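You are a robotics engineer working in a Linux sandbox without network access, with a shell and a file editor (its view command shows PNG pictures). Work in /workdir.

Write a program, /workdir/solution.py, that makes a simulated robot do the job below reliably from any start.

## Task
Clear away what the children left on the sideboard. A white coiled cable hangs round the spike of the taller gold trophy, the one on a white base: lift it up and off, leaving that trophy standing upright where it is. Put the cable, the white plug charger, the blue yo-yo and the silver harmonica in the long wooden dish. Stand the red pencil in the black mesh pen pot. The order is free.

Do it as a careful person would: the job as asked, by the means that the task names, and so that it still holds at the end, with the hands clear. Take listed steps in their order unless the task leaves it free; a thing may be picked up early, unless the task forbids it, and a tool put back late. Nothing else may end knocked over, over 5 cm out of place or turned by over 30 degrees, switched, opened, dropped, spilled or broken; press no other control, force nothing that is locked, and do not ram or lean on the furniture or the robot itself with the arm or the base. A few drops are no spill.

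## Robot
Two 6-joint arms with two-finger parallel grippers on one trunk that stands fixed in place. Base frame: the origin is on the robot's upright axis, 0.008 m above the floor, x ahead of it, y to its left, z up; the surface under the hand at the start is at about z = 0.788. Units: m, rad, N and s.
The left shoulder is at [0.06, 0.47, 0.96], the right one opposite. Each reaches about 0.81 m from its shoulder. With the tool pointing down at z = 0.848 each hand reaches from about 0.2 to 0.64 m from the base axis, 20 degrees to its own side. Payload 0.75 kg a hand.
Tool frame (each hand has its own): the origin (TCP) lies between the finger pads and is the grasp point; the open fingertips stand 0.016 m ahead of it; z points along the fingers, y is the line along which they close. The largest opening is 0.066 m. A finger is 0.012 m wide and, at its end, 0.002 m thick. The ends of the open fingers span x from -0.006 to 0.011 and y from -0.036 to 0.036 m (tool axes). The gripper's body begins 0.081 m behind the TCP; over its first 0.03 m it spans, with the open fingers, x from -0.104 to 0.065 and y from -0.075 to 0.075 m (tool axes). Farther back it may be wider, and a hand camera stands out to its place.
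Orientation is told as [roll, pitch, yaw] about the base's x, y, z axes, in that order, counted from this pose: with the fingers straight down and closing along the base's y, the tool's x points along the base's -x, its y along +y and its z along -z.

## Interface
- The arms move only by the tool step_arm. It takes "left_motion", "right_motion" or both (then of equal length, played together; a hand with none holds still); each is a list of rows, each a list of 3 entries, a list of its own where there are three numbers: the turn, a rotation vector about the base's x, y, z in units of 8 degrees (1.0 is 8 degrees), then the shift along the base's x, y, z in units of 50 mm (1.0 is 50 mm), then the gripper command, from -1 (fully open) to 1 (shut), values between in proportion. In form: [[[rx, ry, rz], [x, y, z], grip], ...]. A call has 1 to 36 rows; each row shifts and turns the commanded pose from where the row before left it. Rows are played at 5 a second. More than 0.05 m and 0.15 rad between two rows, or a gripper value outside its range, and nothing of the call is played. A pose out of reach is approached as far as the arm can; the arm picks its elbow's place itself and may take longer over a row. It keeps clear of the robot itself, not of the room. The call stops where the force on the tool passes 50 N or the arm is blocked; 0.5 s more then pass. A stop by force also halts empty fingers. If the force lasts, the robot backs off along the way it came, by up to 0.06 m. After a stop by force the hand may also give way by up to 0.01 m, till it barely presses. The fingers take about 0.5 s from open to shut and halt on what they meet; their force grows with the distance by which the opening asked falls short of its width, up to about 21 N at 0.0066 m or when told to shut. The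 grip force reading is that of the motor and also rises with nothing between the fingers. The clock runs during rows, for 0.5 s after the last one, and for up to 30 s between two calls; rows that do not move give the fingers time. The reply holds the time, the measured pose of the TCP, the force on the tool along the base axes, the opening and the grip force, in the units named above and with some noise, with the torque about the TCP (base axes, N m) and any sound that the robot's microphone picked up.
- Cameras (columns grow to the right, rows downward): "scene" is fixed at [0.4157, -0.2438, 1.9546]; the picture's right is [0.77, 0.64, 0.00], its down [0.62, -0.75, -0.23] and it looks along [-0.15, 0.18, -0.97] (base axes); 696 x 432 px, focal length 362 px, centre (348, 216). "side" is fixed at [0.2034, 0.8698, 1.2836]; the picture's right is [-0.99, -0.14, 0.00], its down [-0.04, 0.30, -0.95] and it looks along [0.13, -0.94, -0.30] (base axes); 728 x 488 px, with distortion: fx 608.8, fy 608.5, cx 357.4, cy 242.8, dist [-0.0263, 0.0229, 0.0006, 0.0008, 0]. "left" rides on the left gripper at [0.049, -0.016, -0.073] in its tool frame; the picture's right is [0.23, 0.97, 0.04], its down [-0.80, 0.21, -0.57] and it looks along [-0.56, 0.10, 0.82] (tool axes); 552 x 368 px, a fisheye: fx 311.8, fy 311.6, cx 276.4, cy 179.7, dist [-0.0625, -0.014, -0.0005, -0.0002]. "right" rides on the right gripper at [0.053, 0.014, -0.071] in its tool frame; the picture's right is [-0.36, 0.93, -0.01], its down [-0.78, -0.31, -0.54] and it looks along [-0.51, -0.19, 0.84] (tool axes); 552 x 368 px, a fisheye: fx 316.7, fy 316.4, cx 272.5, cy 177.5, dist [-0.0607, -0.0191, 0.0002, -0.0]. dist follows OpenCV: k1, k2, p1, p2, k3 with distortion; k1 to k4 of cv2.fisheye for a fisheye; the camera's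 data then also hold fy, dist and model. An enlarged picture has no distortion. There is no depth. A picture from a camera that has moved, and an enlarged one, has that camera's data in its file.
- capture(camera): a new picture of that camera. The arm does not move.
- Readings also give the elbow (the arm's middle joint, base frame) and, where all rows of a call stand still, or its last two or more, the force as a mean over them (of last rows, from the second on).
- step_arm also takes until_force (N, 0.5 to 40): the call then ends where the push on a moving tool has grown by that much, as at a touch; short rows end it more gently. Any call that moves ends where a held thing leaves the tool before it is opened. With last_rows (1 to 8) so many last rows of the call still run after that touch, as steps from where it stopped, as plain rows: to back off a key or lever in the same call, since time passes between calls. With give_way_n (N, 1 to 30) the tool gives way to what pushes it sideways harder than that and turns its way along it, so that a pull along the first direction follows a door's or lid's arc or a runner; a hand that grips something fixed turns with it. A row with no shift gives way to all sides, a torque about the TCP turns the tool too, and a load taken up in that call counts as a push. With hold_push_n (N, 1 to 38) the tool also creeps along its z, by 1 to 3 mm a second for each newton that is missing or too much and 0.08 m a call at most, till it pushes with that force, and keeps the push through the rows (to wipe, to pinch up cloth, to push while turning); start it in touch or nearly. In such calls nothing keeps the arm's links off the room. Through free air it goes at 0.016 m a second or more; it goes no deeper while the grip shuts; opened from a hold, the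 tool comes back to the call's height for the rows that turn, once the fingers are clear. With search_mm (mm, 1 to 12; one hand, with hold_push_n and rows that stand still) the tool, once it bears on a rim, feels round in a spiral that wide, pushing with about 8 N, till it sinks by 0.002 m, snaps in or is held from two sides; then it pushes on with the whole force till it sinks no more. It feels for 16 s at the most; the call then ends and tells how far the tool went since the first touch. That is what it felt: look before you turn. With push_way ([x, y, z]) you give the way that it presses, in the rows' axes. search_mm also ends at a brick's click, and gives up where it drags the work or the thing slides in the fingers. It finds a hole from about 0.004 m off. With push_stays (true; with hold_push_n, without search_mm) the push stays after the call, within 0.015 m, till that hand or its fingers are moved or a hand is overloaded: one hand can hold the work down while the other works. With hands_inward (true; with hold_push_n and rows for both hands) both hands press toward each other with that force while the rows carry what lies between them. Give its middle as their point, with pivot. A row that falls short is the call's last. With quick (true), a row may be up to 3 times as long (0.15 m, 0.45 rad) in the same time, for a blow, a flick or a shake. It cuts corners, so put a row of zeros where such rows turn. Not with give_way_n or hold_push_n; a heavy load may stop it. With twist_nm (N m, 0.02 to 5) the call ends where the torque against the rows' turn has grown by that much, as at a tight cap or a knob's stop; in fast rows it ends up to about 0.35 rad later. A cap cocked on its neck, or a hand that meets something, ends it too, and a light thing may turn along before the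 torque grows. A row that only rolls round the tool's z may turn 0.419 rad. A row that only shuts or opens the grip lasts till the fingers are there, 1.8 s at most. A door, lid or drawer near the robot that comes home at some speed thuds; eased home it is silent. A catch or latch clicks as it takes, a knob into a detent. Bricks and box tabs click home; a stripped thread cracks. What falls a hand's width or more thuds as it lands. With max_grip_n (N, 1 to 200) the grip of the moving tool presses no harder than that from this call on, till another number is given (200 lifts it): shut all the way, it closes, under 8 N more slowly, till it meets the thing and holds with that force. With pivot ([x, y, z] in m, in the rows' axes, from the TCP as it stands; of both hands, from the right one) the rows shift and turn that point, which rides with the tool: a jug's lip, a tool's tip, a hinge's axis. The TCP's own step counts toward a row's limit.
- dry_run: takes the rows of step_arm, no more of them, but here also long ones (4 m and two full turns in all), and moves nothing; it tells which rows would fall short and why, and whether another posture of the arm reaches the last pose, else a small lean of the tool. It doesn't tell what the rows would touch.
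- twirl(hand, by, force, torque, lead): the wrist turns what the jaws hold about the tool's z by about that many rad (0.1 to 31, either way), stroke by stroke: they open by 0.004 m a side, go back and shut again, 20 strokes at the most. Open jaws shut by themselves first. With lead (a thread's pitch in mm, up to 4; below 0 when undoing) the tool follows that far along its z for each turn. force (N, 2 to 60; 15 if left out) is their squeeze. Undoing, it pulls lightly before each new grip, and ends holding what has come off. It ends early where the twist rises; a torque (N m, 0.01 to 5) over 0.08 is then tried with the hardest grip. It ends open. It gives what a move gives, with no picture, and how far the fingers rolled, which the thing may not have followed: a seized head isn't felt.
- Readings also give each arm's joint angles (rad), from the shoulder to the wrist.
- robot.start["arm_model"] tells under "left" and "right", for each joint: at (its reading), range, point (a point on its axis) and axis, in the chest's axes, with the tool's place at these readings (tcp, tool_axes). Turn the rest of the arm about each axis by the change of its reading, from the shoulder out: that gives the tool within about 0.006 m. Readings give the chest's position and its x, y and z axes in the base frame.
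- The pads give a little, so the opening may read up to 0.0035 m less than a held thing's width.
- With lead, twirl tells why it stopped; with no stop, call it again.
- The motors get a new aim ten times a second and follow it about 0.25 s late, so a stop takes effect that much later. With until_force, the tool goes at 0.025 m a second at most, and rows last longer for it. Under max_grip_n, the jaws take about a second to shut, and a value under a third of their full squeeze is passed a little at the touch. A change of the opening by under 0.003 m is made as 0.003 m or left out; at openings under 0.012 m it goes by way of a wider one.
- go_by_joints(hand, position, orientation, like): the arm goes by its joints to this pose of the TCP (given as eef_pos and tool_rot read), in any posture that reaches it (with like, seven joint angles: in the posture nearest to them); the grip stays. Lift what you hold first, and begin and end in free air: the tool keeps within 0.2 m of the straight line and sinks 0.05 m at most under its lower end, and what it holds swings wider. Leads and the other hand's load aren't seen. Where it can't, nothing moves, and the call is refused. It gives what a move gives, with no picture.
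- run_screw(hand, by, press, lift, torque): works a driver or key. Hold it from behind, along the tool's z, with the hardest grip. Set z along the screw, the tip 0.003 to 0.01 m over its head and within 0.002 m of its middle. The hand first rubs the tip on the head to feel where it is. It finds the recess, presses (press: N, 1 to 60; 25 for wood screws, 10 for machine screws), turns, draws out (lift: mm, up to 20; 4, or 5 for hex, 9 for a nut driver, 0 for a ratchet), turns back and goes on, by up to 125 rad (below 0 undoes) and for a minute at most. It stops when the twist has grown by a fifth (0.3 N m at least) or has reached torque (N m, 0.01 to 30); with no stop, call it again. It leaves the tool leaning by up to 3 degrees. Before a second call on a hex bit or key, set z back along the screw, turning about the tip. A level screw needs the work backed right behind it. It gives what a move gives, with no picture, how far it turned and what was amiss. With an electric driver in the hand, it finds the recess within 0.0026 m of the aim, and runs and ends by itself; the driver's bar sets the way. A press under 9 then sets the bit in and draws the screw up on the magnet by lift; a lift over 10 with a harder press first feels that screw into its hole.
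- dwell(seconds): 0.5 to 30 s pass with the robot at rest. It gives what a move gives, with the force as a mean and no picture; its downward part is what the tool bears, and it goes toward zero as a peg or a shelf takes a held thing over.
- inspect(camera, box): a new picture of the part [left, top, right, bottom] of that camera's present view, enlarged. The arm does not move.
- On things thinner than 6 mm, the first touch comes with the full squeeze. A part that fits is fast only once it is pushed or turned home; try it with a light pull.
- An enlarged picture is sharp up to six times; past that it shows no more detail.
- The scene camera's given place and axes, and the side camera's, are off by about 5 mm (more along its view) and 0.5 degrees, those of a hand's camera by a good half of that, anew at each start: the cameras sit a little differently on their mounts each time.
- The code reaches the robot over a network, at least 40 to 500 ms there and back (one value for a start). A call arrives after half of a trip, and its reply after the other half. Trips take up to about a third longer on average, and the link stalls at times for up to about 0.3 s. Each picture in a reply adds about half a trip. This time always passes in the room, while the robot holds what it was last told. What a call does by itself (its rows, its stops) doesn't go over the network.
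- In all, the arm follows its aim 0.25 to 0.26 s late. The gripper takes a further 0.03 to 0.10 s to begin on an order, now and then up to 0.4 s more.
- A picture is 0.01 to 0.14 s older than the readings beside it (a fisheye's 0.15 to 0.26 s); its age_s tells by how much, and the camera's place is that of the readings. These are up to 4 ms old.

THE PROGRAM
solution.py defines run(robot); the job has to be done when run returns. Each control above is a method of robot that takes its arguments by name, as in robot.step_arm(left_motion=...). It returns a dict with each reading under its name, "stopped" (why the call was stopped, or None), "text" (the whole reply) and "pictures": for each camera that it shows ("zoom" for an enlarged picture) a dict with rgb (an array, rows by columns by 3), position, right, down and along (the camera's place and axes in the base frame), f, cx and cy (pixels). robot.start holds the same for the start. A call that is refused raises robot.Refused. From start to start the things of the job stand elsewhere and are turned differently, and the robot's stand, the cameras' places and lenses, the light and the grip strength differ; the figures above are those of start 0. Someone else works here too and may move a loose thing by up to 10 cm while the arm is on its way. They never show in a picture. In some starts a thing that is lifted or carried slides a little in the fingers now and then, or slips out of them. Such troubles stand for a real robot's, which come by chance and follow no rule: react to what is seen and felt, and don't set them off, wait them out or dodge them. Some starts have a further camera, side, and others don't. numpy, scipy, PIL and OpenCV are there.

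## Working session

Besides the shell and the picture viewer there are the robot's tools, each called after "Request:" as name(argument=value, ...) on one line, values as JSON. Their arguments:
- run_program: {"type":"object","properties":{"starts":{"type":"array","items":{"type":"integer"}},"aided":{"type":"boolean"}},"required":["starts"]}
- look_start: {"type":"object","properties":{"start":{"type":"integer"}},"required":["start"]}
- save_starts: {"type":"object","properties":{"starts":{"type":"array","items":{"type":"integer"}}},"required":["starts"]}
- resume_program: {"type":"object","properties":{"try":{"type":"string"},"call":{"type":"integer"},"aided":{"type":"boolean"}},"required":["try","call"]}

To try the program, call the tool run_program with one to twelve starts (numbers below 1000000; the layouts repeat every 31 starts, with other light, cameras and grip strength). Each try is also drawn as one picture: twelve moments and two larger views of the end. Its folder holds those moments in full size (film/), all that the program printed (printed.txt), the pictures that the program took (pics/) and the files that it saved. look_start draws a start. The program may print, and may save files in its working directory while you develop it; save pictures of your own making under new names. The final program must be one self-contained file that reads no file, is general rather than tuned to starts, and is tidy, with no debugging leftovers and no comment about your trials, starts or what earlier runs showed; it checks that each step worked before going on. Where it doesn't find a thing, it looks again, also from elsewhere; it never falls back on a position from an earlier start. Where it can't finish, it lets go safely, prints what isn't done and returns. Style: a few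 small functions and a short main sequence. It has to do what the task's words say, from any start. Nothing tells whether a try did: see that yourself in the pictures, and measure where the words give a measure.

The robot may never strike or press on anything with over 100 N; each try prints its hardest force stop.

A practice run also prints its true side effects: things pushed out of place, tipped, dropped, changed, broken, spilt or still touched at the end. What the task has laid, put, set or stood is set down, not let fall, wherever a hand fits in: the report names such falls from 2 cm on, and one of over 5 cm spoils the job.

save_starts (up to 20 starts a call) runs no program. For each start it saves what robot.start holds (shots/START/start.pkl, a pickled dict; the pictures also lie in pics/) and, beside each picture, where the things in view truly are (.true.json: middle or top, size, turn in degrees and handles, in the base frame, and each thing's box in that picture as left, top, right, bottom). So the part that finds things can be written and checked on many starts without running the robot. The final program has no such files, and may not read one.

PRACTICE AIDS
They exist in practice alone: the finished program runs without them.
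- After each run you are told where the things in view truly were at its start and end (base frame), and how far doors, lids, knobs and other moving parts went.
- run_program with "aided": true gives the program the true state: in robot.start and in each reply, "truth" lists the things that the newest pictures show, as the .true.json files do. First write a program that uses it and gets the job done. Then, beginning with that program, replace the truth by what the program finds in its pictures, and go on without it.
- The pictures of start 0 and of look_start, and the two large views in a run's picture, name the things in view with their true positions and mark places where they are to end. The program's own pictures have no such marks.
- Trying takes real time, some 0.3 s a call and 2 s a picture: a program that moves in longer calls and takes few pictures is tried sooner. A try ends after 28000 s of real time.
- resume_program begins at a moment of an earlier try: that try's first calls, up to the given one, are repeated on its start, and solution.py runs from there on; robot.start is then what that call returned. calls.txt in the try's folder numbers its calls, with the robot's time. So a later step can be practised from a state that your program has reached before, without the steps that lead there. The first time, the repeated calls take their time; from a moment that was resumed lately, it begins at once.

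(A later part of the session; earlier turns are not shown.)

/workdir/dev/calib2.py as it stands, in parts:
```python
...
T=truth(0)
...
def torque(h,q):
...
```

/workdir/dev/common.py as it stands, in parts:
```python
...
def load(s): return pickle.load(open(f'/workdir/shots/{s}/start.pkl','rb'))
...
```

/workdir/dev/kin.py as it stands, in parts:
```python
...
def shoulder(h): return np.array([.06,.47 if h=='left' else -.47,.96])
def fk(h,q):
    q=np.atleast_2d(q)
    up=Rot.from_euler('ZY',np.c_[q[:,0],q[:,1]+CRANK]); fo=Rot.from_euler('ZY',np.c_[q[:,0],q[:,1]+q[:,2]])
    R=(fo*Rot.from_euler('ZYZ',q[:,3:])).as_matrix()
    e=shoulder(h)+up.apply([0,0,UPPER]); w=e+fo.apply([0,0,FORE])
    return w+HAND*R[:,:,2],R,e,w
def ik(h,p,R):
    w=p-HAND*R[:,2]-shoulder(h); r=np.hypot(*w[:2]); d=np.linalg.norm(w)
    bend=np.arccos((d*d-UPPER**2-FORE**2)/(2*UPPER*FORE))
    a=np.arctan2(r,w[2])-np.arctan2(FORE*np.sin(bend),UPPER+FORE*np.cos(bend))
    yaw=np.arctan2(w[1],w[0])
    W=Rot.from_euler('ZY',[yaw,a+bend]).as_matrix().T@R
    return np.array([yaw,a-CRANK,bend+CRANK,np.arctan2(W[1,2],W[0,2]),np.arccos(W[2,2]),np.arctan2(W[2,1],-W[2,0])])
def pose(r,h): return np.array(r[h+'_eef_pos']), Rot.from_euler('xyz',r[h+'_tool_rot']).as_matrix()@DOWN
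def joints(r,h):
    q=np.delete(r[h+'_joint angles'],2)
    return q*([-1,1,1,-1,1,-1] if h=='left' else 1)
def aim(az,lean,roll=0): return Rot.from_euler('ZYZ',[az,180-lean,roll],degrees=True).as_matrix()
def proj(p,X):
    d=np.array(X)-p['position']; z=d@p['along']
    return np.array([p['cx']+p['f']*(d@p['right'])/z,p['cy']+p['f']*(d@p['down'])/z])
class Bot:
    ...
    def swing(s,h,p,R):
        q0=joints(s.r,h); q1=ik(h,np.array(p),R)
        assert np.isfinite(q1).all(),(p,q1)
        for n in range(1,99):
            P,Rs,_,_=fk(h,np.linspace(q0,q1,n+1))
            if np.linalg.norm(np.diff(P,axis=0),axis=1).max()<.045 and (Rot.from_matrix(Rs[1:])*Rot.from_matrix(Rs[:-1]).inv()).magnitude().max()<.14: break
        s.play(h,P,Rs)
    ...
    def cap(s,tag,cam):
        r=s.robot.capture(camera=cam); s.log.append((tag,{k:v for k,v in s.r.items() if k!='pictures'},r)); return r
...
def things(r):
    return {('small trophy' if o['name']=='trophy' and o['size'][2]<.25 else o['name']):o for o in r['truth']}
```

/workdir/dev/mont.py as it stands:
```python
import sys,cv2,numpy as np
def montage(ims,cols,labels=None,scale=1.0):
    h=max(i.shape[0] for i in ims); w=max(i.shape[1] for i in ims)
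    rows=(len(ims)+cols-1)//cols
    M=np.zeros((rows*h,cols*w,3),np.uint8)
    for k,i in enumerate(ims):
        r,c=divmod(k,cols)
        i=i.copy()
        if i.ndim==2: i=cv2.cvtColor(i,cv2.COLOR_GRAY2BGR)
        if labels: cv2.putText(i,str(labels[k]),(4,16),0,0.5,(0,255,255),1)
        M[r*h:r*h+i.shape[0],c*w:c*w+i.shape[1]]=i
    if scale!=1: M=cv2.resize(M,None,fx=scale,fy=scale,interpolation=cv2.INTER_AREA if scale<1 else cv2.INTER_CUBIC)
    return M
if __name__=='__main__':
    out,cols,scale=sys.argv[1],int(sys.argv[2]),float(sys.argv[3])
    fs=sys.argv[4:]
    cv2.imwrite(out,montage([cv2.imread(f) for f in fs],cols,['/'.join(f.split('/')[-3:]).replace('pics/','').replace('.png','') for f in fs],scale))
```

View /workdir/view/m1.png

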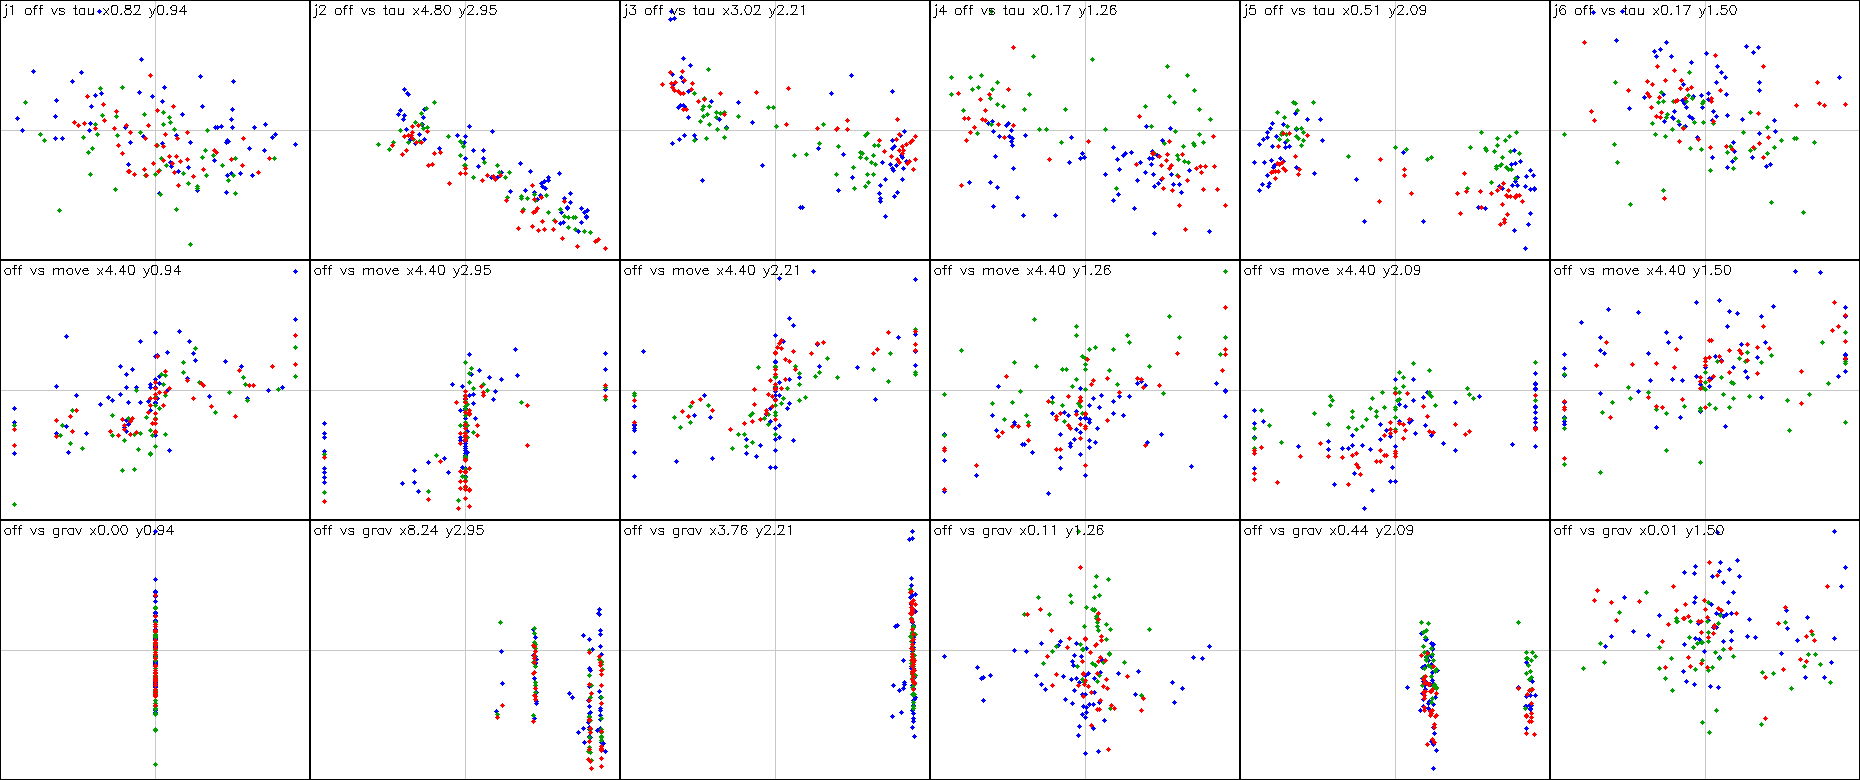

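```bash
cd /workdir/dev; cat > fric3.py <<'E'
from common import *
from kin import *
from calib2 import torque
from scipy.optimize import least_squares
np.set_printoptions(precision=2,suppress=True,linewidth=250)
def jac(h,q):
    _,R,_,P=fk(h,np.r_[[q],q+np.eye(6)*1e-5])
    return np.c_[(P[1:]-P[0]),Rot.from_matrix(R[1:]@R[0].T).as_rotvec()]/1e-5
h='right'; ALL=[]
for s in(0,5,17):
    log,rec=pickle.load(open(f'../runs/005_start{s}/log.pkl','rb')); rec=[r for r in rec if r[0]==h][:48]
    Q=np.array([ik(h,*pose(r[2],h)) for r in rec]); G=torque(h,Q)
    tau=np.array([jac(h,q)@np.r_[r[2][h+'_wrist_force'],r[2][h+'_ft_torque']] for q,r in zip(Q,rec)])
    CP=np.array([r[1][0] for r in rec]); CR=np.array([r[1][1] for r in rec])
    def res(x):
        P,R,_,_=fk(h,Q-np.radians(x[:6]*tau+np.r_[0,x[6:8],0,0,0]*G))
        return np.c_[(P-CP-x[8:11]/1e3)*1e3,np.degrees(Rot.from_matrix(R@(CR@Rot.from_rotvec(np.radians(x[11:14])).as_matrix()).transpose(0,2,1)).as_rotvec())*3]
    f=least_squares(lambda x:res(x).ravel(),np.zeros(14)); e=res(f.x)/[1,1,1,3,3,3]
    print(s,'compl deg/Nm',f.x[:6],'sag',f.x[6:8],'init',f.x[8:]); print('  rms',e.std(0),'diff rms',np.diff(e,axis=0).std(0))
    mv=np.degrees(np.diff(Q,axis=0)); ALL.append((mv,tau[1:],G[1:]))
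    for j in range(6):
        a=tau[1:,j][mv[:,j]>.3]; b=tau[1:,j][mv[:,j]<-.3]; print('   j%d + %.2f %.2f  - %.2f %.2f'%(j+1,a.mean(),a.std(),b.mean(),b.std()),end=';')
    print()
mv,tau,G=[np.concatenate(a) for a in zip(*ALL)]
k=abs(mv[:,1])>.3; o=np.c_[mv[k,1],tau[k,1],G[k,1]]; print(o[np.lexsort((o[:,2],o[:,0]>0))].T.round(1))
E
python3 fric3.py
```

```text
0 compl deg/Nm [0.24 0.39 0.24 1.36 0.71 2.43] sag [0.17 0.16] init [-0.77  0.44  7.68 -0.77 -0.88  0.01]
  rms [1.54 1.46 1.42 0.19 0.17 0.25] diff rms [1.91 1.42 1.3  0.23 0.26 0.39]
   j1 + -0.28 0.29  - 0.28 0.22;   j2 + -1.37 0.88  - 2.32 1.80;   j3 + -1.81 0.17  - 2.26 0.19;   j4 + -0.08 0.04  - 0.07 0.05;   j5 + -0.35 0.12  - 0.39 0.13;   j6 + -0.02 0.05  - 0.03 0.05;
5 compl deg/Nm [ 0.28  0.39  0.26  2.34  0.95 -0.37] sag [0.16 0.21] init [ 0.01  2.05  5.54 -0.08 -1.   -0.06]
  rms [1.37 0.99 1.21 0.22 0.19 0.23] diff rms [1.92 1.32 1.66 0.28 0.28 0.37]
   j1 + -0.17 0.24  - 0.16 0.25;   j2 + -1.67 0.39  - 3.06 0.74;   j3 + -1.29 0.18  - 1.61 0.50;   j4 + -0.11 0.03  - 0.08 0.05;   j5 + -0.33 0.03  - 0.31 0.12;   j6 + -0.02 0.06  - 0.03 0.06;
17 compl deg/Nm [0.28 0.4  0.25 1.92 0.8  1.39] sag [0.15 0.14] init [-0.81  0.96  3.74 -0.02 -0.78  0.01]
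  rms [1.04 0.64 1.14 0.17 0.17 0.27] diff rms [1.31 0.9  1.66 0.22 0.23 0.44]
   j1 + -0.12 0.16  - 0.18 0.22;   j2 + -1.20 1.36  - 3.41 0.73;   j3 + -1.53 1.14  - 2.38 0.39;   j4 + -0.10 0.06  - 0.10 0.06;   j5 + -0.34 0.09  - 0.31 0.12;   j6 + -0.03 0.06  - 0.04 0.07;
[[-28.7  -8.   -7.7  -0.7  -0.8  -0.7  -0.3  -1.   -1.   -1.1  -7.2  -0.5  -7.3  -7.4   0.9   1.8  18.4  17.6  19.4   0.5   0.6   0.8   0.5   0.9   1.    0.5   0.6  36.2  37.1   1.3  37.3   0.5   1.8   1.6]
 [  1.4   2.4   2.1   3.1   2.5   3.1  -1.3   3.3   4.1   3.7   3.8   3.7   4.    3.9   0.9   2.1  -1.3  -1.4  -1.2  -1.7  -1.6  -1.3  -1.4  -1.7  -1.9  -1.6  -2.   -1.8  -1.9  -1.9  -1.6  -2.   -2.2  -2.2]
 [  1.7   1.7   1.7   3.6   3.7   3.7   3.7   6.5   6.6   6.6   6.7   6.7   6.7   6.7   1.9   2.    3.6   3.6   3.7   3.7   3.7   3.7   3.7   3.8   6.6   6.6   6.6   7.1   7.1   7.2   7.2   7.2   7.2   7.3]]
```

```bash
cd /workdir
cp dev/kin.py solution.py; cat >> solution.py <<'E'
def run(robot):
    import builtins
    b=Bot(robot); T=things(robot.start); global print
    print=lambda *a,**k:None
    for h,s in(('left',1),('right',-1)):
        q=joints(b.r,h)
        b.swing(h,shoulder(h)+[.2*np.cos(q[0]),.2*np.sin(q[0]),.17],aim(0,0))
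        b.swing(h,np.array([.08,.25*s,1.05]),aim(-85*s,0))
    p=b.cap('park','scene')['pictures']['scene']
    def zoom(cam,X,half):
        p=robot.start['pictures'][cam]; X=np.array(X); u=proj(p,X); k=half*p['f']/((X-p['position'])@p['along']); H,W=p['rgb'].shape[:2]
        try: robot.inspect(camera=cam,box=list(np.clip([u[0]-k,u[1]-k,u[0]+k,u[1]+k],0,[W,H,W,H])))
        except robot.Refused: pass
    G=np.array([proj(p,[x,y,.8]) for x in np.arange(.18,.86,.02) for y in np.arange(-.56,.57,.02)]).clip(0,[695,431])
    size=np.array([696,432])*p['f']/1150
    lo,hi=G.min(0),G.max(0); n=np.ceil((hi-lo)/size); step=(hi-lo+1)/n
    for c in np.unique((G-lo)//step,axis=0):
        robot.inspect(camera='scene',box=list(np.clip(np.r_[lo+c*step-1,lo+(c+1)*step+1],0,[696,432]*2)))
    zoom('scene',T['coiled cable']['centre'],.09)
    if 'side' in robot.start['pictures']: zoom('side',np.array(T['coiled cable']['centre'])+[0,0,.03],.1)
    if abs(T['trophy']['centre'][0]-.428)<.002:
        b.swing('left',np.array([.08,.25,1.05]),aim(-85,0)); b.swing('left',np.array([.1,.68,1.1]),aim(0,0))
        b.g['right']=0.2
        for az in(0,45,90,135,180):
            X=np.array([.3,-.05,1.0]); b.swing('right',X,aim(az,0)); b.cap('shape','right'); zoom('side',X+[0,0,.1],.14); zoom('scene',X+[0,0,.1],.14)
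    pickle.dump(b.log,open('log.pkl','wb'))
E
```

```text
(no output)
```

Request:
run_program(starts=[0,1,2,3,6,8,9,11,13,14,18,28], aided=true)

```text
start 0: the program ran to its end; ended at 31 s after 35 calls; force stops 0; side effects: none; picture: runs/006_start0/film.png
truly, at the start (base frame, m): coiled cable middle [0.43, 0.278, 1.018]; carved wooden dish middle [0.492, -0.257, 0.81], turned -109.0 degrees; plug charger middle [0.412, 0.14, 0.799], turned -130.0 degrees; yo-yo middle [0.282, 0.027, 0.805], turned 94.0 degrees; harmonica middle [0.335, -0.134, 0.798], turned -171.0 degrees; coloured pencil middle [0.435, -0.036, 0.791], turned -90.0 degrees; pen pot middle [0.338, -0.326, 0.836], turned 122.0 degrees; trophy middle [0.428, 0.289, 0.961], turned -85.0 degrees; framed certificate middle [0.675, 0.117, 0.912], turned -92.0 degrees
truly, at the end (base frame, m): coiled cable middle [0.429, 0.276, 1.018]; carved wooden dish middle [0.492, -0.257, 0.81], turned -109.0 degrees; plug charger middle [0.412, 0.14, 0.799], turned -130.0 degrees; yo-yo middle [0.282, 0.027, 0.805], turned 94.0 degrees; harmonica middle [0.335, -0.134, 0.798], turned -171.0 degrees; coloured pencil middle [0.435, -0.036, 0.791], turned -90.0 degrees; pen pot middle [0.338, -0.326, 0.836], turned 122.0 degrees; trophy middle [0.428, 0.289, 0.961], turned -85.0 degrees; disc player eject button middle [0.382, 0.644, 0.817], slid to -0.0 (shut 0.0, open 0.003); framed certificate middle [0.675, 0.117, 0.912], turned -92.0 degrees; disc player play button middle [0.382, 0.557, 0.817], slid to -0.0 (shut 0.0, open 0.003); disc player power button middle [0.382, 0.522, 0.817], slid to -0.0 (shut 0.0, open 0.003)
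truly, parts that move: disc player eject button slides from 0 (shut) to 3 (open) mm: -0 at the start, -0 to -0 on the way, -0 at the end; disc player play button slides from 0 (shut) to 3 (open) mm: -0 at the start, -0 to -0 on the way, -0 at the end; disc player power button slides from 0 (shut) to 3 (open) mm: -0 at the start, -0 to -0 on the way, -0 at the end

start 1: the program ran to its end; ended at 14 s after 13 calls; force stops 0; side effects: none; picture: runs/006_start1/film.png
truly, at the start (base frame, m): coiled cable middle [0.397, 0.427, 0.99], turned -156.0 degrees; carved wooden dish middle [0.588, -0.131, 0.811], turned -115.0 degrees; plug charger middle [0.388, 0.242, 0.8], turned 102.0 degrees; yo-yo middle [0.463, 0.227, 0.804], turned -126.0 degrees; harmonica middle [0.289, -0.003, 0.797], turned -114.0 degrees; coloured pencil middle [0.443, 0.069, 0.791], turned -86.0 degrees; pen pot middle [0.344, -0.24, 0.836], turned 29.0 degrees; trophy middle [0.435, 0.444, 0.945], turned -154.0 degrees; television middle [0.484, -0.782, 1.04], turned -86.0 degrees
truly, at the end (base frame, m): coiled cable middle [0.397, 0.427, 0.99], turned -156.0 degrees; carved wooden dish middle [0.588, -0.131, 0.811], turned -115.0 degrees; plug charger middle [0.388, 0.242, 0.8], turned 102.0 degrees; yo-yo middle [0.463, 0.227, 0.804], turned -126.0 degrees; harmonica middle [0.289, -0.003, 0.797], turned -114.0 degrees; coloured pencil middle [0.443, 0.069, 0.791], turned -86.0 degrees; pen pot middle [0.344, -0.24, 0.836], turned 29.0 degrees; trophy middle [0.435, 0.444, 0.945], turned -154.0 degrees

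start 2: the program ran to its end; ended at 13 s after 11 calls; force stops 0; side effects: none; picture: runs/006_start2/film.png
truly, at the start (base frame, m): coiled cable middle [0.497, 0.219, 1.004], turned 147.0 degrees; carved wooden dish middle [0.527, -0.2, 0.809], turned -91.0 degrees; plug charger middle [0.38, -0.008, 0.798], turned -102.0 degrees; yo-yo middle [0.295, 0.016, 0.805], turned -114.0 degrees; harmonica middle [0.376, -0.154, 0.796], turned -32.0 degrees; coloured pencil middle [0.414, -0.074, 0.789], turned -92.0 degrees; pen pot middle [0.359, -0.282, 0.835], turned -3.0 degrees; trophy middle [0.506, 0.218, 0.948], turned 144.0 degrees; disc player power button middle [0.386, 0.486, 0.816], slid to -0.0 (shut 0.0, open 0.003); disc player play button middle [0.387, 0.52, 0.816], slid to -0.0 (shut 0.0, open 0.003); disc player eject button middle [0.391, 0.607, 0.816], slid to -0.0 (shut 0.0, open 0.003); disc player middle [0.504, 0.631, 0.814], turned -92.0 degrees
truly, at the end (base frame, m): coiled cable middle [0.497, 0.219, 1.004], turned 147.0 degrees; carved wooden dish middle [0.527, -0.2, 0.809], turned -91.0 degrees; plug charger middle [0.38, -0.008, 0.798], turned -102.0 degrees; yo-yo middle [0.295, 0.016, 0.805], turned -114.0 degrees; harmonica middle [0.376, -0.154, 0.796], turned -32.0 degrees; coloured pencil middle [0.414, -0.074, 0.789], turned -92.0 degrees; pen pot middle [0.359, -0.282, 0.835], turned -3.0 degrees; trophy middle [0.506, 0.218, 0.948], turned 144.0 degrees
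truly, parts that move: disc player power button slides from 0 (shut) to 3 (open) mm: -0 at the start, -0 to -0 on the way, -0 at the end; disc player play button slides from 0 (shut) to 3 (open) mm: -0 at the start, -0 to -0 on the way, -0 at the end; disc player eject button slides from 0 (shut) to 3 (open) mm: -0 at the start, -0 to -0 on the way, -0 at the end; disc tray slides from 0 (shut) to 148 (open) mm: 0 at the start, 0 to 0 on the way, 0 at the end

start 3: the program ran to its end; ended at 10 s after 11 calls; force stops 0; side effects: none; picture: runs/006_start3/film.png
truly, at the start (base frame, m): coiled cable middle [0.391, 0.224, 1.024]; carved wooden dish middle [0.435, -0.208, 0.829], turned -101.0 degrees; plug charger middle [0.555, 0.105, 0.816], turned -83.0 degrees; yo-yo middle [0.366, 0.099, 0.822], turned 174.0 degrees; harmonica middle [0.297, -0.011, 0.814], turned -94.0 degrees; coloured pencil middle [0.428, 0.0, 0.808], turned -94.0 degrees; pen pot middle [0.262, -0.14, 0.853], turned -10.0 degrees; trophy middle [0.396, 0.232, 0.969], turned -139.0 degrees; framed certificate middle [0.626, 0.141, 0.926], turned -87.0 degrees; trophy middle [0.671, 0.282, 0.903], turned -94.0 degrees
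truly, at the end (base frame, m): coiled cable middle [0.388, 0.224, 1.024]; carved wooden dish middle [0.435, -0.208, 0.829], turned -101.0 degrees; plug charger middle [0.555, 0.105, 0.816], turned -83.0 degrees; yo-yo middle [0.366, 0.099, 0.822], turned 174.0 degrees; harmonica middle [0.297, -0.011, 0.814], turned -94.0 degrees; coloured pencil middle [0.428, 0.0, 0.808], turned -94.0 degrees; pen pot middle [0.262, -0.14, 0.853], turned -10.0 degrees; trophy middle [0.396, 0.232, 0.969], turned -139.0 degrees
truly, parts that move: disc player power button slides from 0 (shut) to 3 (open) mm: -0 at the start, -0 to -0 on the way, -0 at the end

start 6: the program ran to its end; ended at 11 s after 13 calls; force stops 0; side effects: none; picture: runs/006_start6/film.png
truly, at the start (base frame, m): coiled cable middle [0.546, 0.381, 1.031]; carved wooden dish middle [0.592, -0.098, 0.827], turned -100.0 degrees; plug charger middle [0.551, 0.107, 0.816], turned 71.0 degrees; yo-yo middle [0.336, 0.22, 0.82], turned 168.0 degrees; harmonica middle [0.422, -0.158, 0.814], turned 49.0 degrees; coloured pencil middle [0.445, 0.005, 0.807], turned -92.0 degrees; pen pot middle [0.38, -0.32, 0.853], turned -136.0 degrees; trophy middle [0.553, 0.384, 0.974], turned -166.0 degrees; disc player eject button middle [0.418, 0.686, 0.834], slid to -0.0 (shut 0.0, open 0.003); disc tray middle [0.496, 0.781, 0.828], slid to 0.0 (shut 0.0, open 0.148); disc player middle [0.53, 0.71, 0.832], turned -92.0 degrees
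truly, at the end (base frame, m): coiled cable middle [0.544, 0.382, 1.031]; carved wooden dish middle [0.592, -0.098, 0.827], turned -100.0 degrees; plug charger middle [0.551, 0.107, 0.816], turned 71.0 degrees; yo-yo middle [0.336, 0.22, 0.82], turned 168.0 degrees; harmonica middle [0.422, -0.158, 0.814], turned 49.0 degrees; coloured pencil middle [0.445, 0.005, 0.807], turned -92.0 degrees; pen pot middle [0.38, -0.32, 0.853], turned -136.0 degrees; trophy middle [0.553, 0.384, 0.974], turned -166.0 degrees
truly, parts that move: disc player eject button slides from 0 (shut) to 3 (open) mm: -0 at the start, -0 to -0 on the way, -0 at the end; disc tray slides from 0 (shut) to 148 (open) mm: 0 at the start, 0 to 0 on the way, 0 at the end

start 8: the program ran to its end; ended at 9 s after 11 calls; force stops 0; side effects: none; picture: runs/006_start8/film.png
truly, at the start (base frame, m): coiled cable middle [0.4, 0.162, 1.033]; carved wooden dish middle [0.55, -0.109, 0.824], turned -91.0 degrees; plug charger middle [0.499, 0.083, 0.811], turned -33.0 degrees; yo-yo middle [0.287, 0.092, 0.817], turned 138.0 degrees; harmonica middle [0.323, -0.146, 0.811], turned 112.0 degrees; coloured pencil middle [0.424, -0.012, 0.803], turned -90.0 degrees; pen pot middle [0.307, -0.299, 0.849], turned 13.0 degrees; trophy middle [0.391, 0.161, 0.975], turned -6.0 degrees; framed certificate middle [0.652, 0.149, 0.93], turned -90.0 degrees
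truly, at the end (base frame, m): coiled cable middle [0.402, 0.16, 1.033]; carved wooden dish middle [0.55, -0.109, 0.824], turned -91.0 degrees; plug charger middle [0.499, 0.083, 0.811], turned -33.0 degrees; yo-yo middle [0.287, 0.092, 0.817], turned 138.0 degrees; harmonica middle [0.323, -0.146, 0.811], turned 112.0 degrees; coloured pencil middle [0.424, -0.012, 0.803], turned -90.0 degrees; pen pot middle [0.307, -0.299, 0.849], turned 13.0 degrees; trophy middle [0.391, 0.161, 0.975], turned -6.0 degrees

start 9: the program ran to its end; ended at 12 s after 11 calls; force stops 0; side effects: none; picture: runs/006_start9/film.png
truly, at the start (base frame, m): coiled cable middle [0.595, 0.278, 1.02]; carved wooden dish middle [0.673, -0.24, 0.814], turned -84.0 degrees; plug charger middle [0.61, 0.098, 0.803], turned -10.0 degrees; yo-yo middle [0.374, 0.004, 0.809], turned 176.0 degrees; harmonica middle [0.382, -0.13, 0.801], turned 87.0 degrees; coloured pencil middle [0.502, -0.055, 0.794], turned -83.0 degrees; pen pot middle [0.467, -0.175, 0.84], turned -13.0 degrees; trophy middle [0.589, 0.286, 0.963], turned -62.0 degrees; disc player eject button middle [0.372, 0.615, 0.821], slid to -0.0 (shut 0.0, open 0.003); disc player play button middle [0.382, 0.528, 0.821], slid to -0.0 (shut 0.0, open 0.003); disc tray middle [0.435, 0.721, 0.815], slid to 0.0 (shut 0.0, open 0.148); disc player power button middle [0.386, 0.494, 0.821], slid to -0.0 (shut 0.0, open 0.003); disc player middle [0.48, 0.655, 0.819], turned -83.0 degrees
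truly, at the end (base frame, m): coiled cable middle [0.595, 0.277, 1.02]; carved wooden dish middle [0.673, -0.24, 0.814], turned -84.0 degrees; plug charger middle [0.61, 0.098, 0.803], turned -10.0 degrees; yo-yo middle [0.374, 0.004, 0.809], turned 176.0 degrees; harmonica middle [0.382, -0.13, 0.801], turned 87.0 degrees; coloured pencil middle [0.502, -0.055, 0.794], turned -83.0 degrees; pen pot middle [0.467, -0.175, 0.84], turned -13.0 degrees; trophy middle [0.589, 0.286, 0.963], turned -62.0 degrees
truly, parts that move: disc player eject button slides from 0 (shut) to 3 (open) mm: -0 at the start, -0 to -0 on the way, -0 at the end; disc player play button slides from 0 (shut) to 3 (open) mm: -0 at the start, -0 to -0 on the way, -0 at the end; disc tray slides from 0 (shut) to 148 (open) mm: 0 at the start, 0 to 0 on the way, 0 at the end; disc player power button slides from 0 (shut) to 3 (open) mm: -0 at the start, -0 to -0 on the way, -0 at the end

start 11: the program ran to its end; ended at 10 s after 11 calls; force stops 0; side effects: none; picture: runs/006_start11/film.png
truly, at the start (base frame, m): coiled cable middle [0.526, 0.314, 0.996], turned 77.0 degrees; carved wooden dish middle [0.625, -0.106, 0.82], turned -105.0 degrees; plug charger middle [0.448, 0.22, 0.805], turned 116.0 degrees; yo-yo middle [0.339, 0.172, 0.811], turned -12.0 degrees; harmonica middle [0.471, -0.055, 0.805], turned -9.0 degrees; coloured pencil middle [0.474, 0.098, 0.798], turned -93.0 degrees; pen pot middle [0.328, -0.211, 0.843], turned 13.0 degrees; trophy middle [0.518, 0.277, 0.954], turned 79.0 degrees; television middle [0.419, -0.752, 1.047], turned -93.0 degrees; disc player power button middle [0.448, 0.658, 0.824], slid to -0.0 (shut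 0.0, open 0.003); disc player play button middle [0.449, 0.693, 0.824], slid to -0.0 (shut 0.0, open 0.003)
truly, at the end (base frame, m): coiled cable middle [0.526, 0.314, 0.996], turned 77.0 degrees; carved wooden dish middle [0.625, -0.106, 0.82], turned -105.0 degrees; plug charger middle [0.448, 0.22, 0.805], turned 116.0 degrees; yo-yo middle [0.339, 0.172, 0.811], turned -12.0 degrees; harmonica middle [0.471, -0.055, 0.805], turned -9.0 degrees; coloured pencil middle [0.474, 0.098, 0.798], turned -93.0 degrees; pen pot middle [0.328, -0.211, 0.843], turned 13.0 degrees; trophy middle [0.518, 0.277, 0.954], turned 79.0 degrees
truly, parts that move: disc player power button slides from 0 (shut) to 3 (open) mm: -0 at the start, -0 to -0 on the way, -0 at the end; disc player play button slides from 0 (shut) to 3 (open) mm: -0 at the start, -0 to -0 on the way, -0 at the end

start 13: the program ran to its end; ended at 11 s after 11 calls; force stops 0; side effects: none; picture: runs/006_start13/film.png
truly, at the start (base frame, m): coiled cable middle [0.428, 0.18, 1.014]; carved wooden dish middle [0.607, -0.288, 0.821], turned -112.0 degrees; plug charger middle [0.578, -0.009, 0.81], turned -168.0 degrees; yo-yo middle [0.334, 0.187, 0.815], turned -16.0 degrees; harmonica middle [0.348, -0.123, 0.807], turned 30.0 degrees; coloured pencil middle [0.452, -0.064, 0.8], turned -94.0 degrees; pen pot middle [0.337, -0.374, 0.846], turned 114.0 degrees; trophy middle [0.425, 0.189, 0.96], turned -78.0 degrees; disc player eject button middle [0.452, 0.618, 0.827], slid to -0.0 (shut 0.0, open 0.003); disc player play button middle [0.445, 0.531, 0.827], slid to -0.0 (shut 0.0, open 0.003); disc player power button middle [0.442, 0.496, 0.827],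 slid to -0.0 (shut 0.0, open 0.003); disc tray middle [0.533, 0.71, 0.821], slid to 0.0 (shut 0.0, open 0.148); disc player middle [0.565, 0.637, 0.825], turned -94.0 degrees
truly, at the end (base frame, m): coiled cable middle [0.429, 0.179, 1.014]; carved wooden dish middle [0.607, -0.288, 0.821], turned -112.0 degrees; plug charger middle [0.578, -0.009, 0.81], turned -168.0 degrees; yo-yo middle [0.334, 0.187, 0.815], turned -16.0 degrees; harmonica middle [0.348, -0.123, 0.807], turned 30.0 degrees; coloured pencil middle [0.452, -0.064, 0.8], turned -94.0 degrees; pen pot middle [0.337, -0.374, 0.846], turned 114.0 degrees; trophy middle [0.425, 0.189, 0.96], turned -78.0 degrees
truly, parts that move: disc player eject button slides from 0 (shut) to 3 (open) mm: -0 at the start, -0 to -0 on the way, -0 at the end; disc player play button slides from 0 (shut) to 3 (open) mm: -0 at the start, -0 to -0 on the way, -0 at the end; disc player power button slides from 0 (shut) to 3 (open) mm: -0 at the start, -0 to -0 on the way, -0 at the end; disc tray slides from 0 (shut) to 148 (open) mm: 0 at the start, 0 to 0 on the way, 0 at the end

start 14: the program ran to its end; ended at 8 s after 11 calls; force stops 0; side effects: none; picture: runs/006_start14/film.png
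truly, at the start (base frame, m): coiled cable middle [0.596, 0.381, 1.003], turned 149.0 degrees; carved wooden dish middle [0.661, -0.223, 0.829], turned 96.0 degrees; plug charger middle [0.533, 0.058, 0.816], turned 80.0 degrees; yo-yo middle [0.425, 0.217, 0.82], turned 0.0 degrees; harmonica middle [0.531, -0.234, 0.814], turned 98.0 degrees; coloured pencil middle [0.514, -0.037, 0.807], turned -95.0 degrees; pen pot middle [0.441, -0.4, 0.853], turned 18.0 degrees; trophy middle [0.631, 0.36, 0.962], turned 152.0 degrees; disc player power button middle [0.506, 0.524, 0.834], slid to -0.0 (shut 0.0, open 0.003); disc player play button middle [0.509, 0.559, 0.834], slid to -0.0 (shut 0.0, open 0.003); disc player eject button middle [0.516, 0.645, 0.834], slid to -0.0 (shut 0.0, open 0.003)
truly, at the end (base frame, m): coiled cable middle [0.596, 0.381, 1.003], turned 149.0 degrees; carved wooden dish middle [0.661, -0.223, 0.829], turned 96.0 degrees; plug charger middle [0.533, 0.058, 0.816], turned 80.0 degrees; yo-yo middle [0.425, 0.217, 0.82], turned 0.0 degrees; harmonica middle [0.531, -0.234, 0.814], turned 98.0 degrees; coloured pencil middle [0.514, -0.037, 0.807], turned -95.0 degrees; pen pot middle [0.441, -0.4, 0.853], turned 18.0 degrees; trophy middle [0.631, 0.36, 0.962], turned 152.0 degrees
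truly, parts that move: disc player power button slides from 0 (shut) to 3 (open) mm: -0 at the start, -0 to -0 on the way, -0 at the end; disc player play button slides from 0 (shut) to 3 (open) mm: -0 at the start, -0 to -0 on the way, -0 at the end; disc player eject button slides from 0 (shut) to 3 (open) mm: -0 at the start, -0 to -0 on the way, -0 at the end

start 18: the program ran to its end; ended at 13 s after 11 calls; force stops 0; side effects: none; picture: runs/006_start18/film.png
truly, at the start (base frame, m): coiled cable middle [0.471, 0.107, 1.013]; carved wooden dish middle [0.602, -0.243, 0.812], turned 92.0 degrees; plug charger middle [0.39, 0.094, 0.801], turned 149.0 degrees; yo-yo middle [0.343, 0.179, 0.806], turned -69.0 degrees; harmonica middle [0.405, -0.204, 0.799], turned -44.0 degrees; coloured pencil middle [0.449, -0.06, 0.793], turned -91.0 degrees; pen pot middle [0.38, -0.317, 0.838], turned 135.0 degrees; trophy middle [0.482, 0.111, 0.957], turned -168.0 degrees; disc player eject button middle [0.403, 0.62, 0.819], slid to -0.0 (shut 0.0, open 0.003); disc player play button middle [0.402, 0.533, 0.819], slid to -0.0 (shut 0.0, open 0.003); disc player power button middle [0.402, 0.498, 0.819], slid to -0.0 (shut 0.0, open 0.003); disc tray middle [0.478, 0.718, 0.814], slid to 0.0 (shut 0.0, open 0.148); disc player middle [0.515, 0.647, 0.817], turned -91.0 degrees
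truly, at the end (base frame, m): coiled cable middle [0.471, 0.107, 1.013]; carved wooden dish middle [0.602, -0.243, 0.812], turned 92.0 degrees; plug charger middle [0.39, 0.094, 0.801], turned 149.0 degrees; yo-yo middle [0.343, 0.179, 0.806], turned -69.0 degrees; harmonica middle [0.405, -0.204, 0.799], turned -44.0 degrees; coloured pencil middle [0.449, -0.06, 0.793], turned -91.0 degrees; pen pot middle [0.38, -0.317, 0.838], turned 135.0 degrees; trophy middle [0.482, 0.111, 0.957], turned -168.0 degrees
truly, parts that move: disc player eject button slides from 0 (shut) to 3 (open) mm: -0 at the start, -0 to -0 on the way, -0 at the end; disc player play button slides from 0 (shut) to 3 (open) mm: -0 at the start, -0 to -0 on the way, -0 at the end; disc player power button slides from 0 (shut) to 3 (open) mm: -0 at the start, -0 to -0 on the way, -0 at the end; disc tray slides from 0 (shut) to 148 (open) mm: 0 at the start, 0 to 0 on the way, 0 at the end

start 28: the program ran to its end; ended at 9 s after 11 calls; force stops 0; side effects: none; picture: runs/006_start28/film.png
truly, at the start (base frame, m): coiled cable middle [0.524, 0.084, 1.018]; carved wooden dish middle [0.529, -0.144, 0.812], turned -92.0 degrees; plug charger middle [0.413, 0.125, 0.801], turned -121.0 degrees; yo-yo middle [0.301, -0.011, 0.807], turned 170.0 degrees; harmonica middle [0.296, -0.189, 0.8], turned -35.0 degrees; coloured pencil middle [0.434, -0.029, 0.792], turned -91.0 degrees; pen pot middle [0.375, -0.384, 0.838], turned 35.0 degrees; trophy middle [0.533, 0.087, 0.961], turned -172.0 degrees; disc player eject button middle [0.4, 0.652, 0.819], slid to -0.0 (shut 0.0, open 0.003); disc player play button middle [0.397, 0.565, 0.819], slid to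 -0.0 (shut 0.0, open 0.003); disc player power button middle [0.396, 0.53, 0.819], slid to -0.0 (shut 0.0, open 0.003); disc tray middle [0.477, 0.748, 0.813], slid to 0.0 (shut 0.0, open 0.148); disc player middle [0.512, 0.677, 0.817], turned -91.0 degrees; disc player plug middle [0.708, 0.614, 0.855], turned -91.0 degrees; disc player cord middle [0.659, 0.576, 0.797]
truly, at the end (base frame, m): coiled cable middle [0.522, 0.085, 1.018]; carved wooden dish middle [0.529, -0.144, 0.812], turned -92.0 degrees; plug charger middle [0.413, 0.125, 0.801], turned -121.0 degrees; yo-yo middle [0.301, -0.011, 0.807], turned 170.0 degrees; harmonica middle [0.296, -0.189, 0.8], turned -35.0 degrees; coloured pencil middle [0.434, -0.029, 0.792], turned -91.0 degrees; pen pot middle [0.375, -0.384, 0.838], turned 35.0 degrees; trophy middle [0.533, 0.087, 0.961], turned -172.0 degrees
truly, parts that move: disc player eject button slides from 0 (shut) to 3 (open) mm: -0 at the start, -0 to -0 on the way, -0 at the end; disc player play button slides from 0 (shut) to 3 (open) mm: -0 at the start, -0 to -0 on the way, -0 at the end; disc player power button slides from 0 (shut) to 3 (open) mm: -0 at the start, -0 to -0 on the way, -0 at the end; disc tray slides from 0 (shut) to 148 (open) mm: 0 at the start, 0 to 0 on the way, 0 at the end
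```

```bash
cd /workdir; for d in runs/006_*; do echo $d $(ls $d/pics | grep -c zoom.png); done; ls runs/006_start0/pics | grep png | xargs
```

```text
runs/006_start0 18
runs/006_start1 8
runs/006_start11 6
runs/006_start13 6
runs/006_start14 6
runs/006_start18 6
runs/006_start2 6
runs/006_start28 6
runs/006_start3 6
runs/006_start6 8
runs/006_start8 6
runs/006_start9 6
000_left.png 000_right.png 000_scene.png 000_side.png 006_scene.png 007_zoom.png 008_zoom.png 009_zoom.png 010_zoom.png 011_zoom.png 012_zoom.png 013_zoom.png 014_zoom.png 019_right.png 020_zoom.png 021_zoom.png 024_right.png 025_zoom.png 026_zoom.png 028_right.png 029_zoom.png 030_zoom.png 033_right.png 034_zoom.png 035_zoom.png 037_right.png 038_zoom.png 039_zoom.png
```

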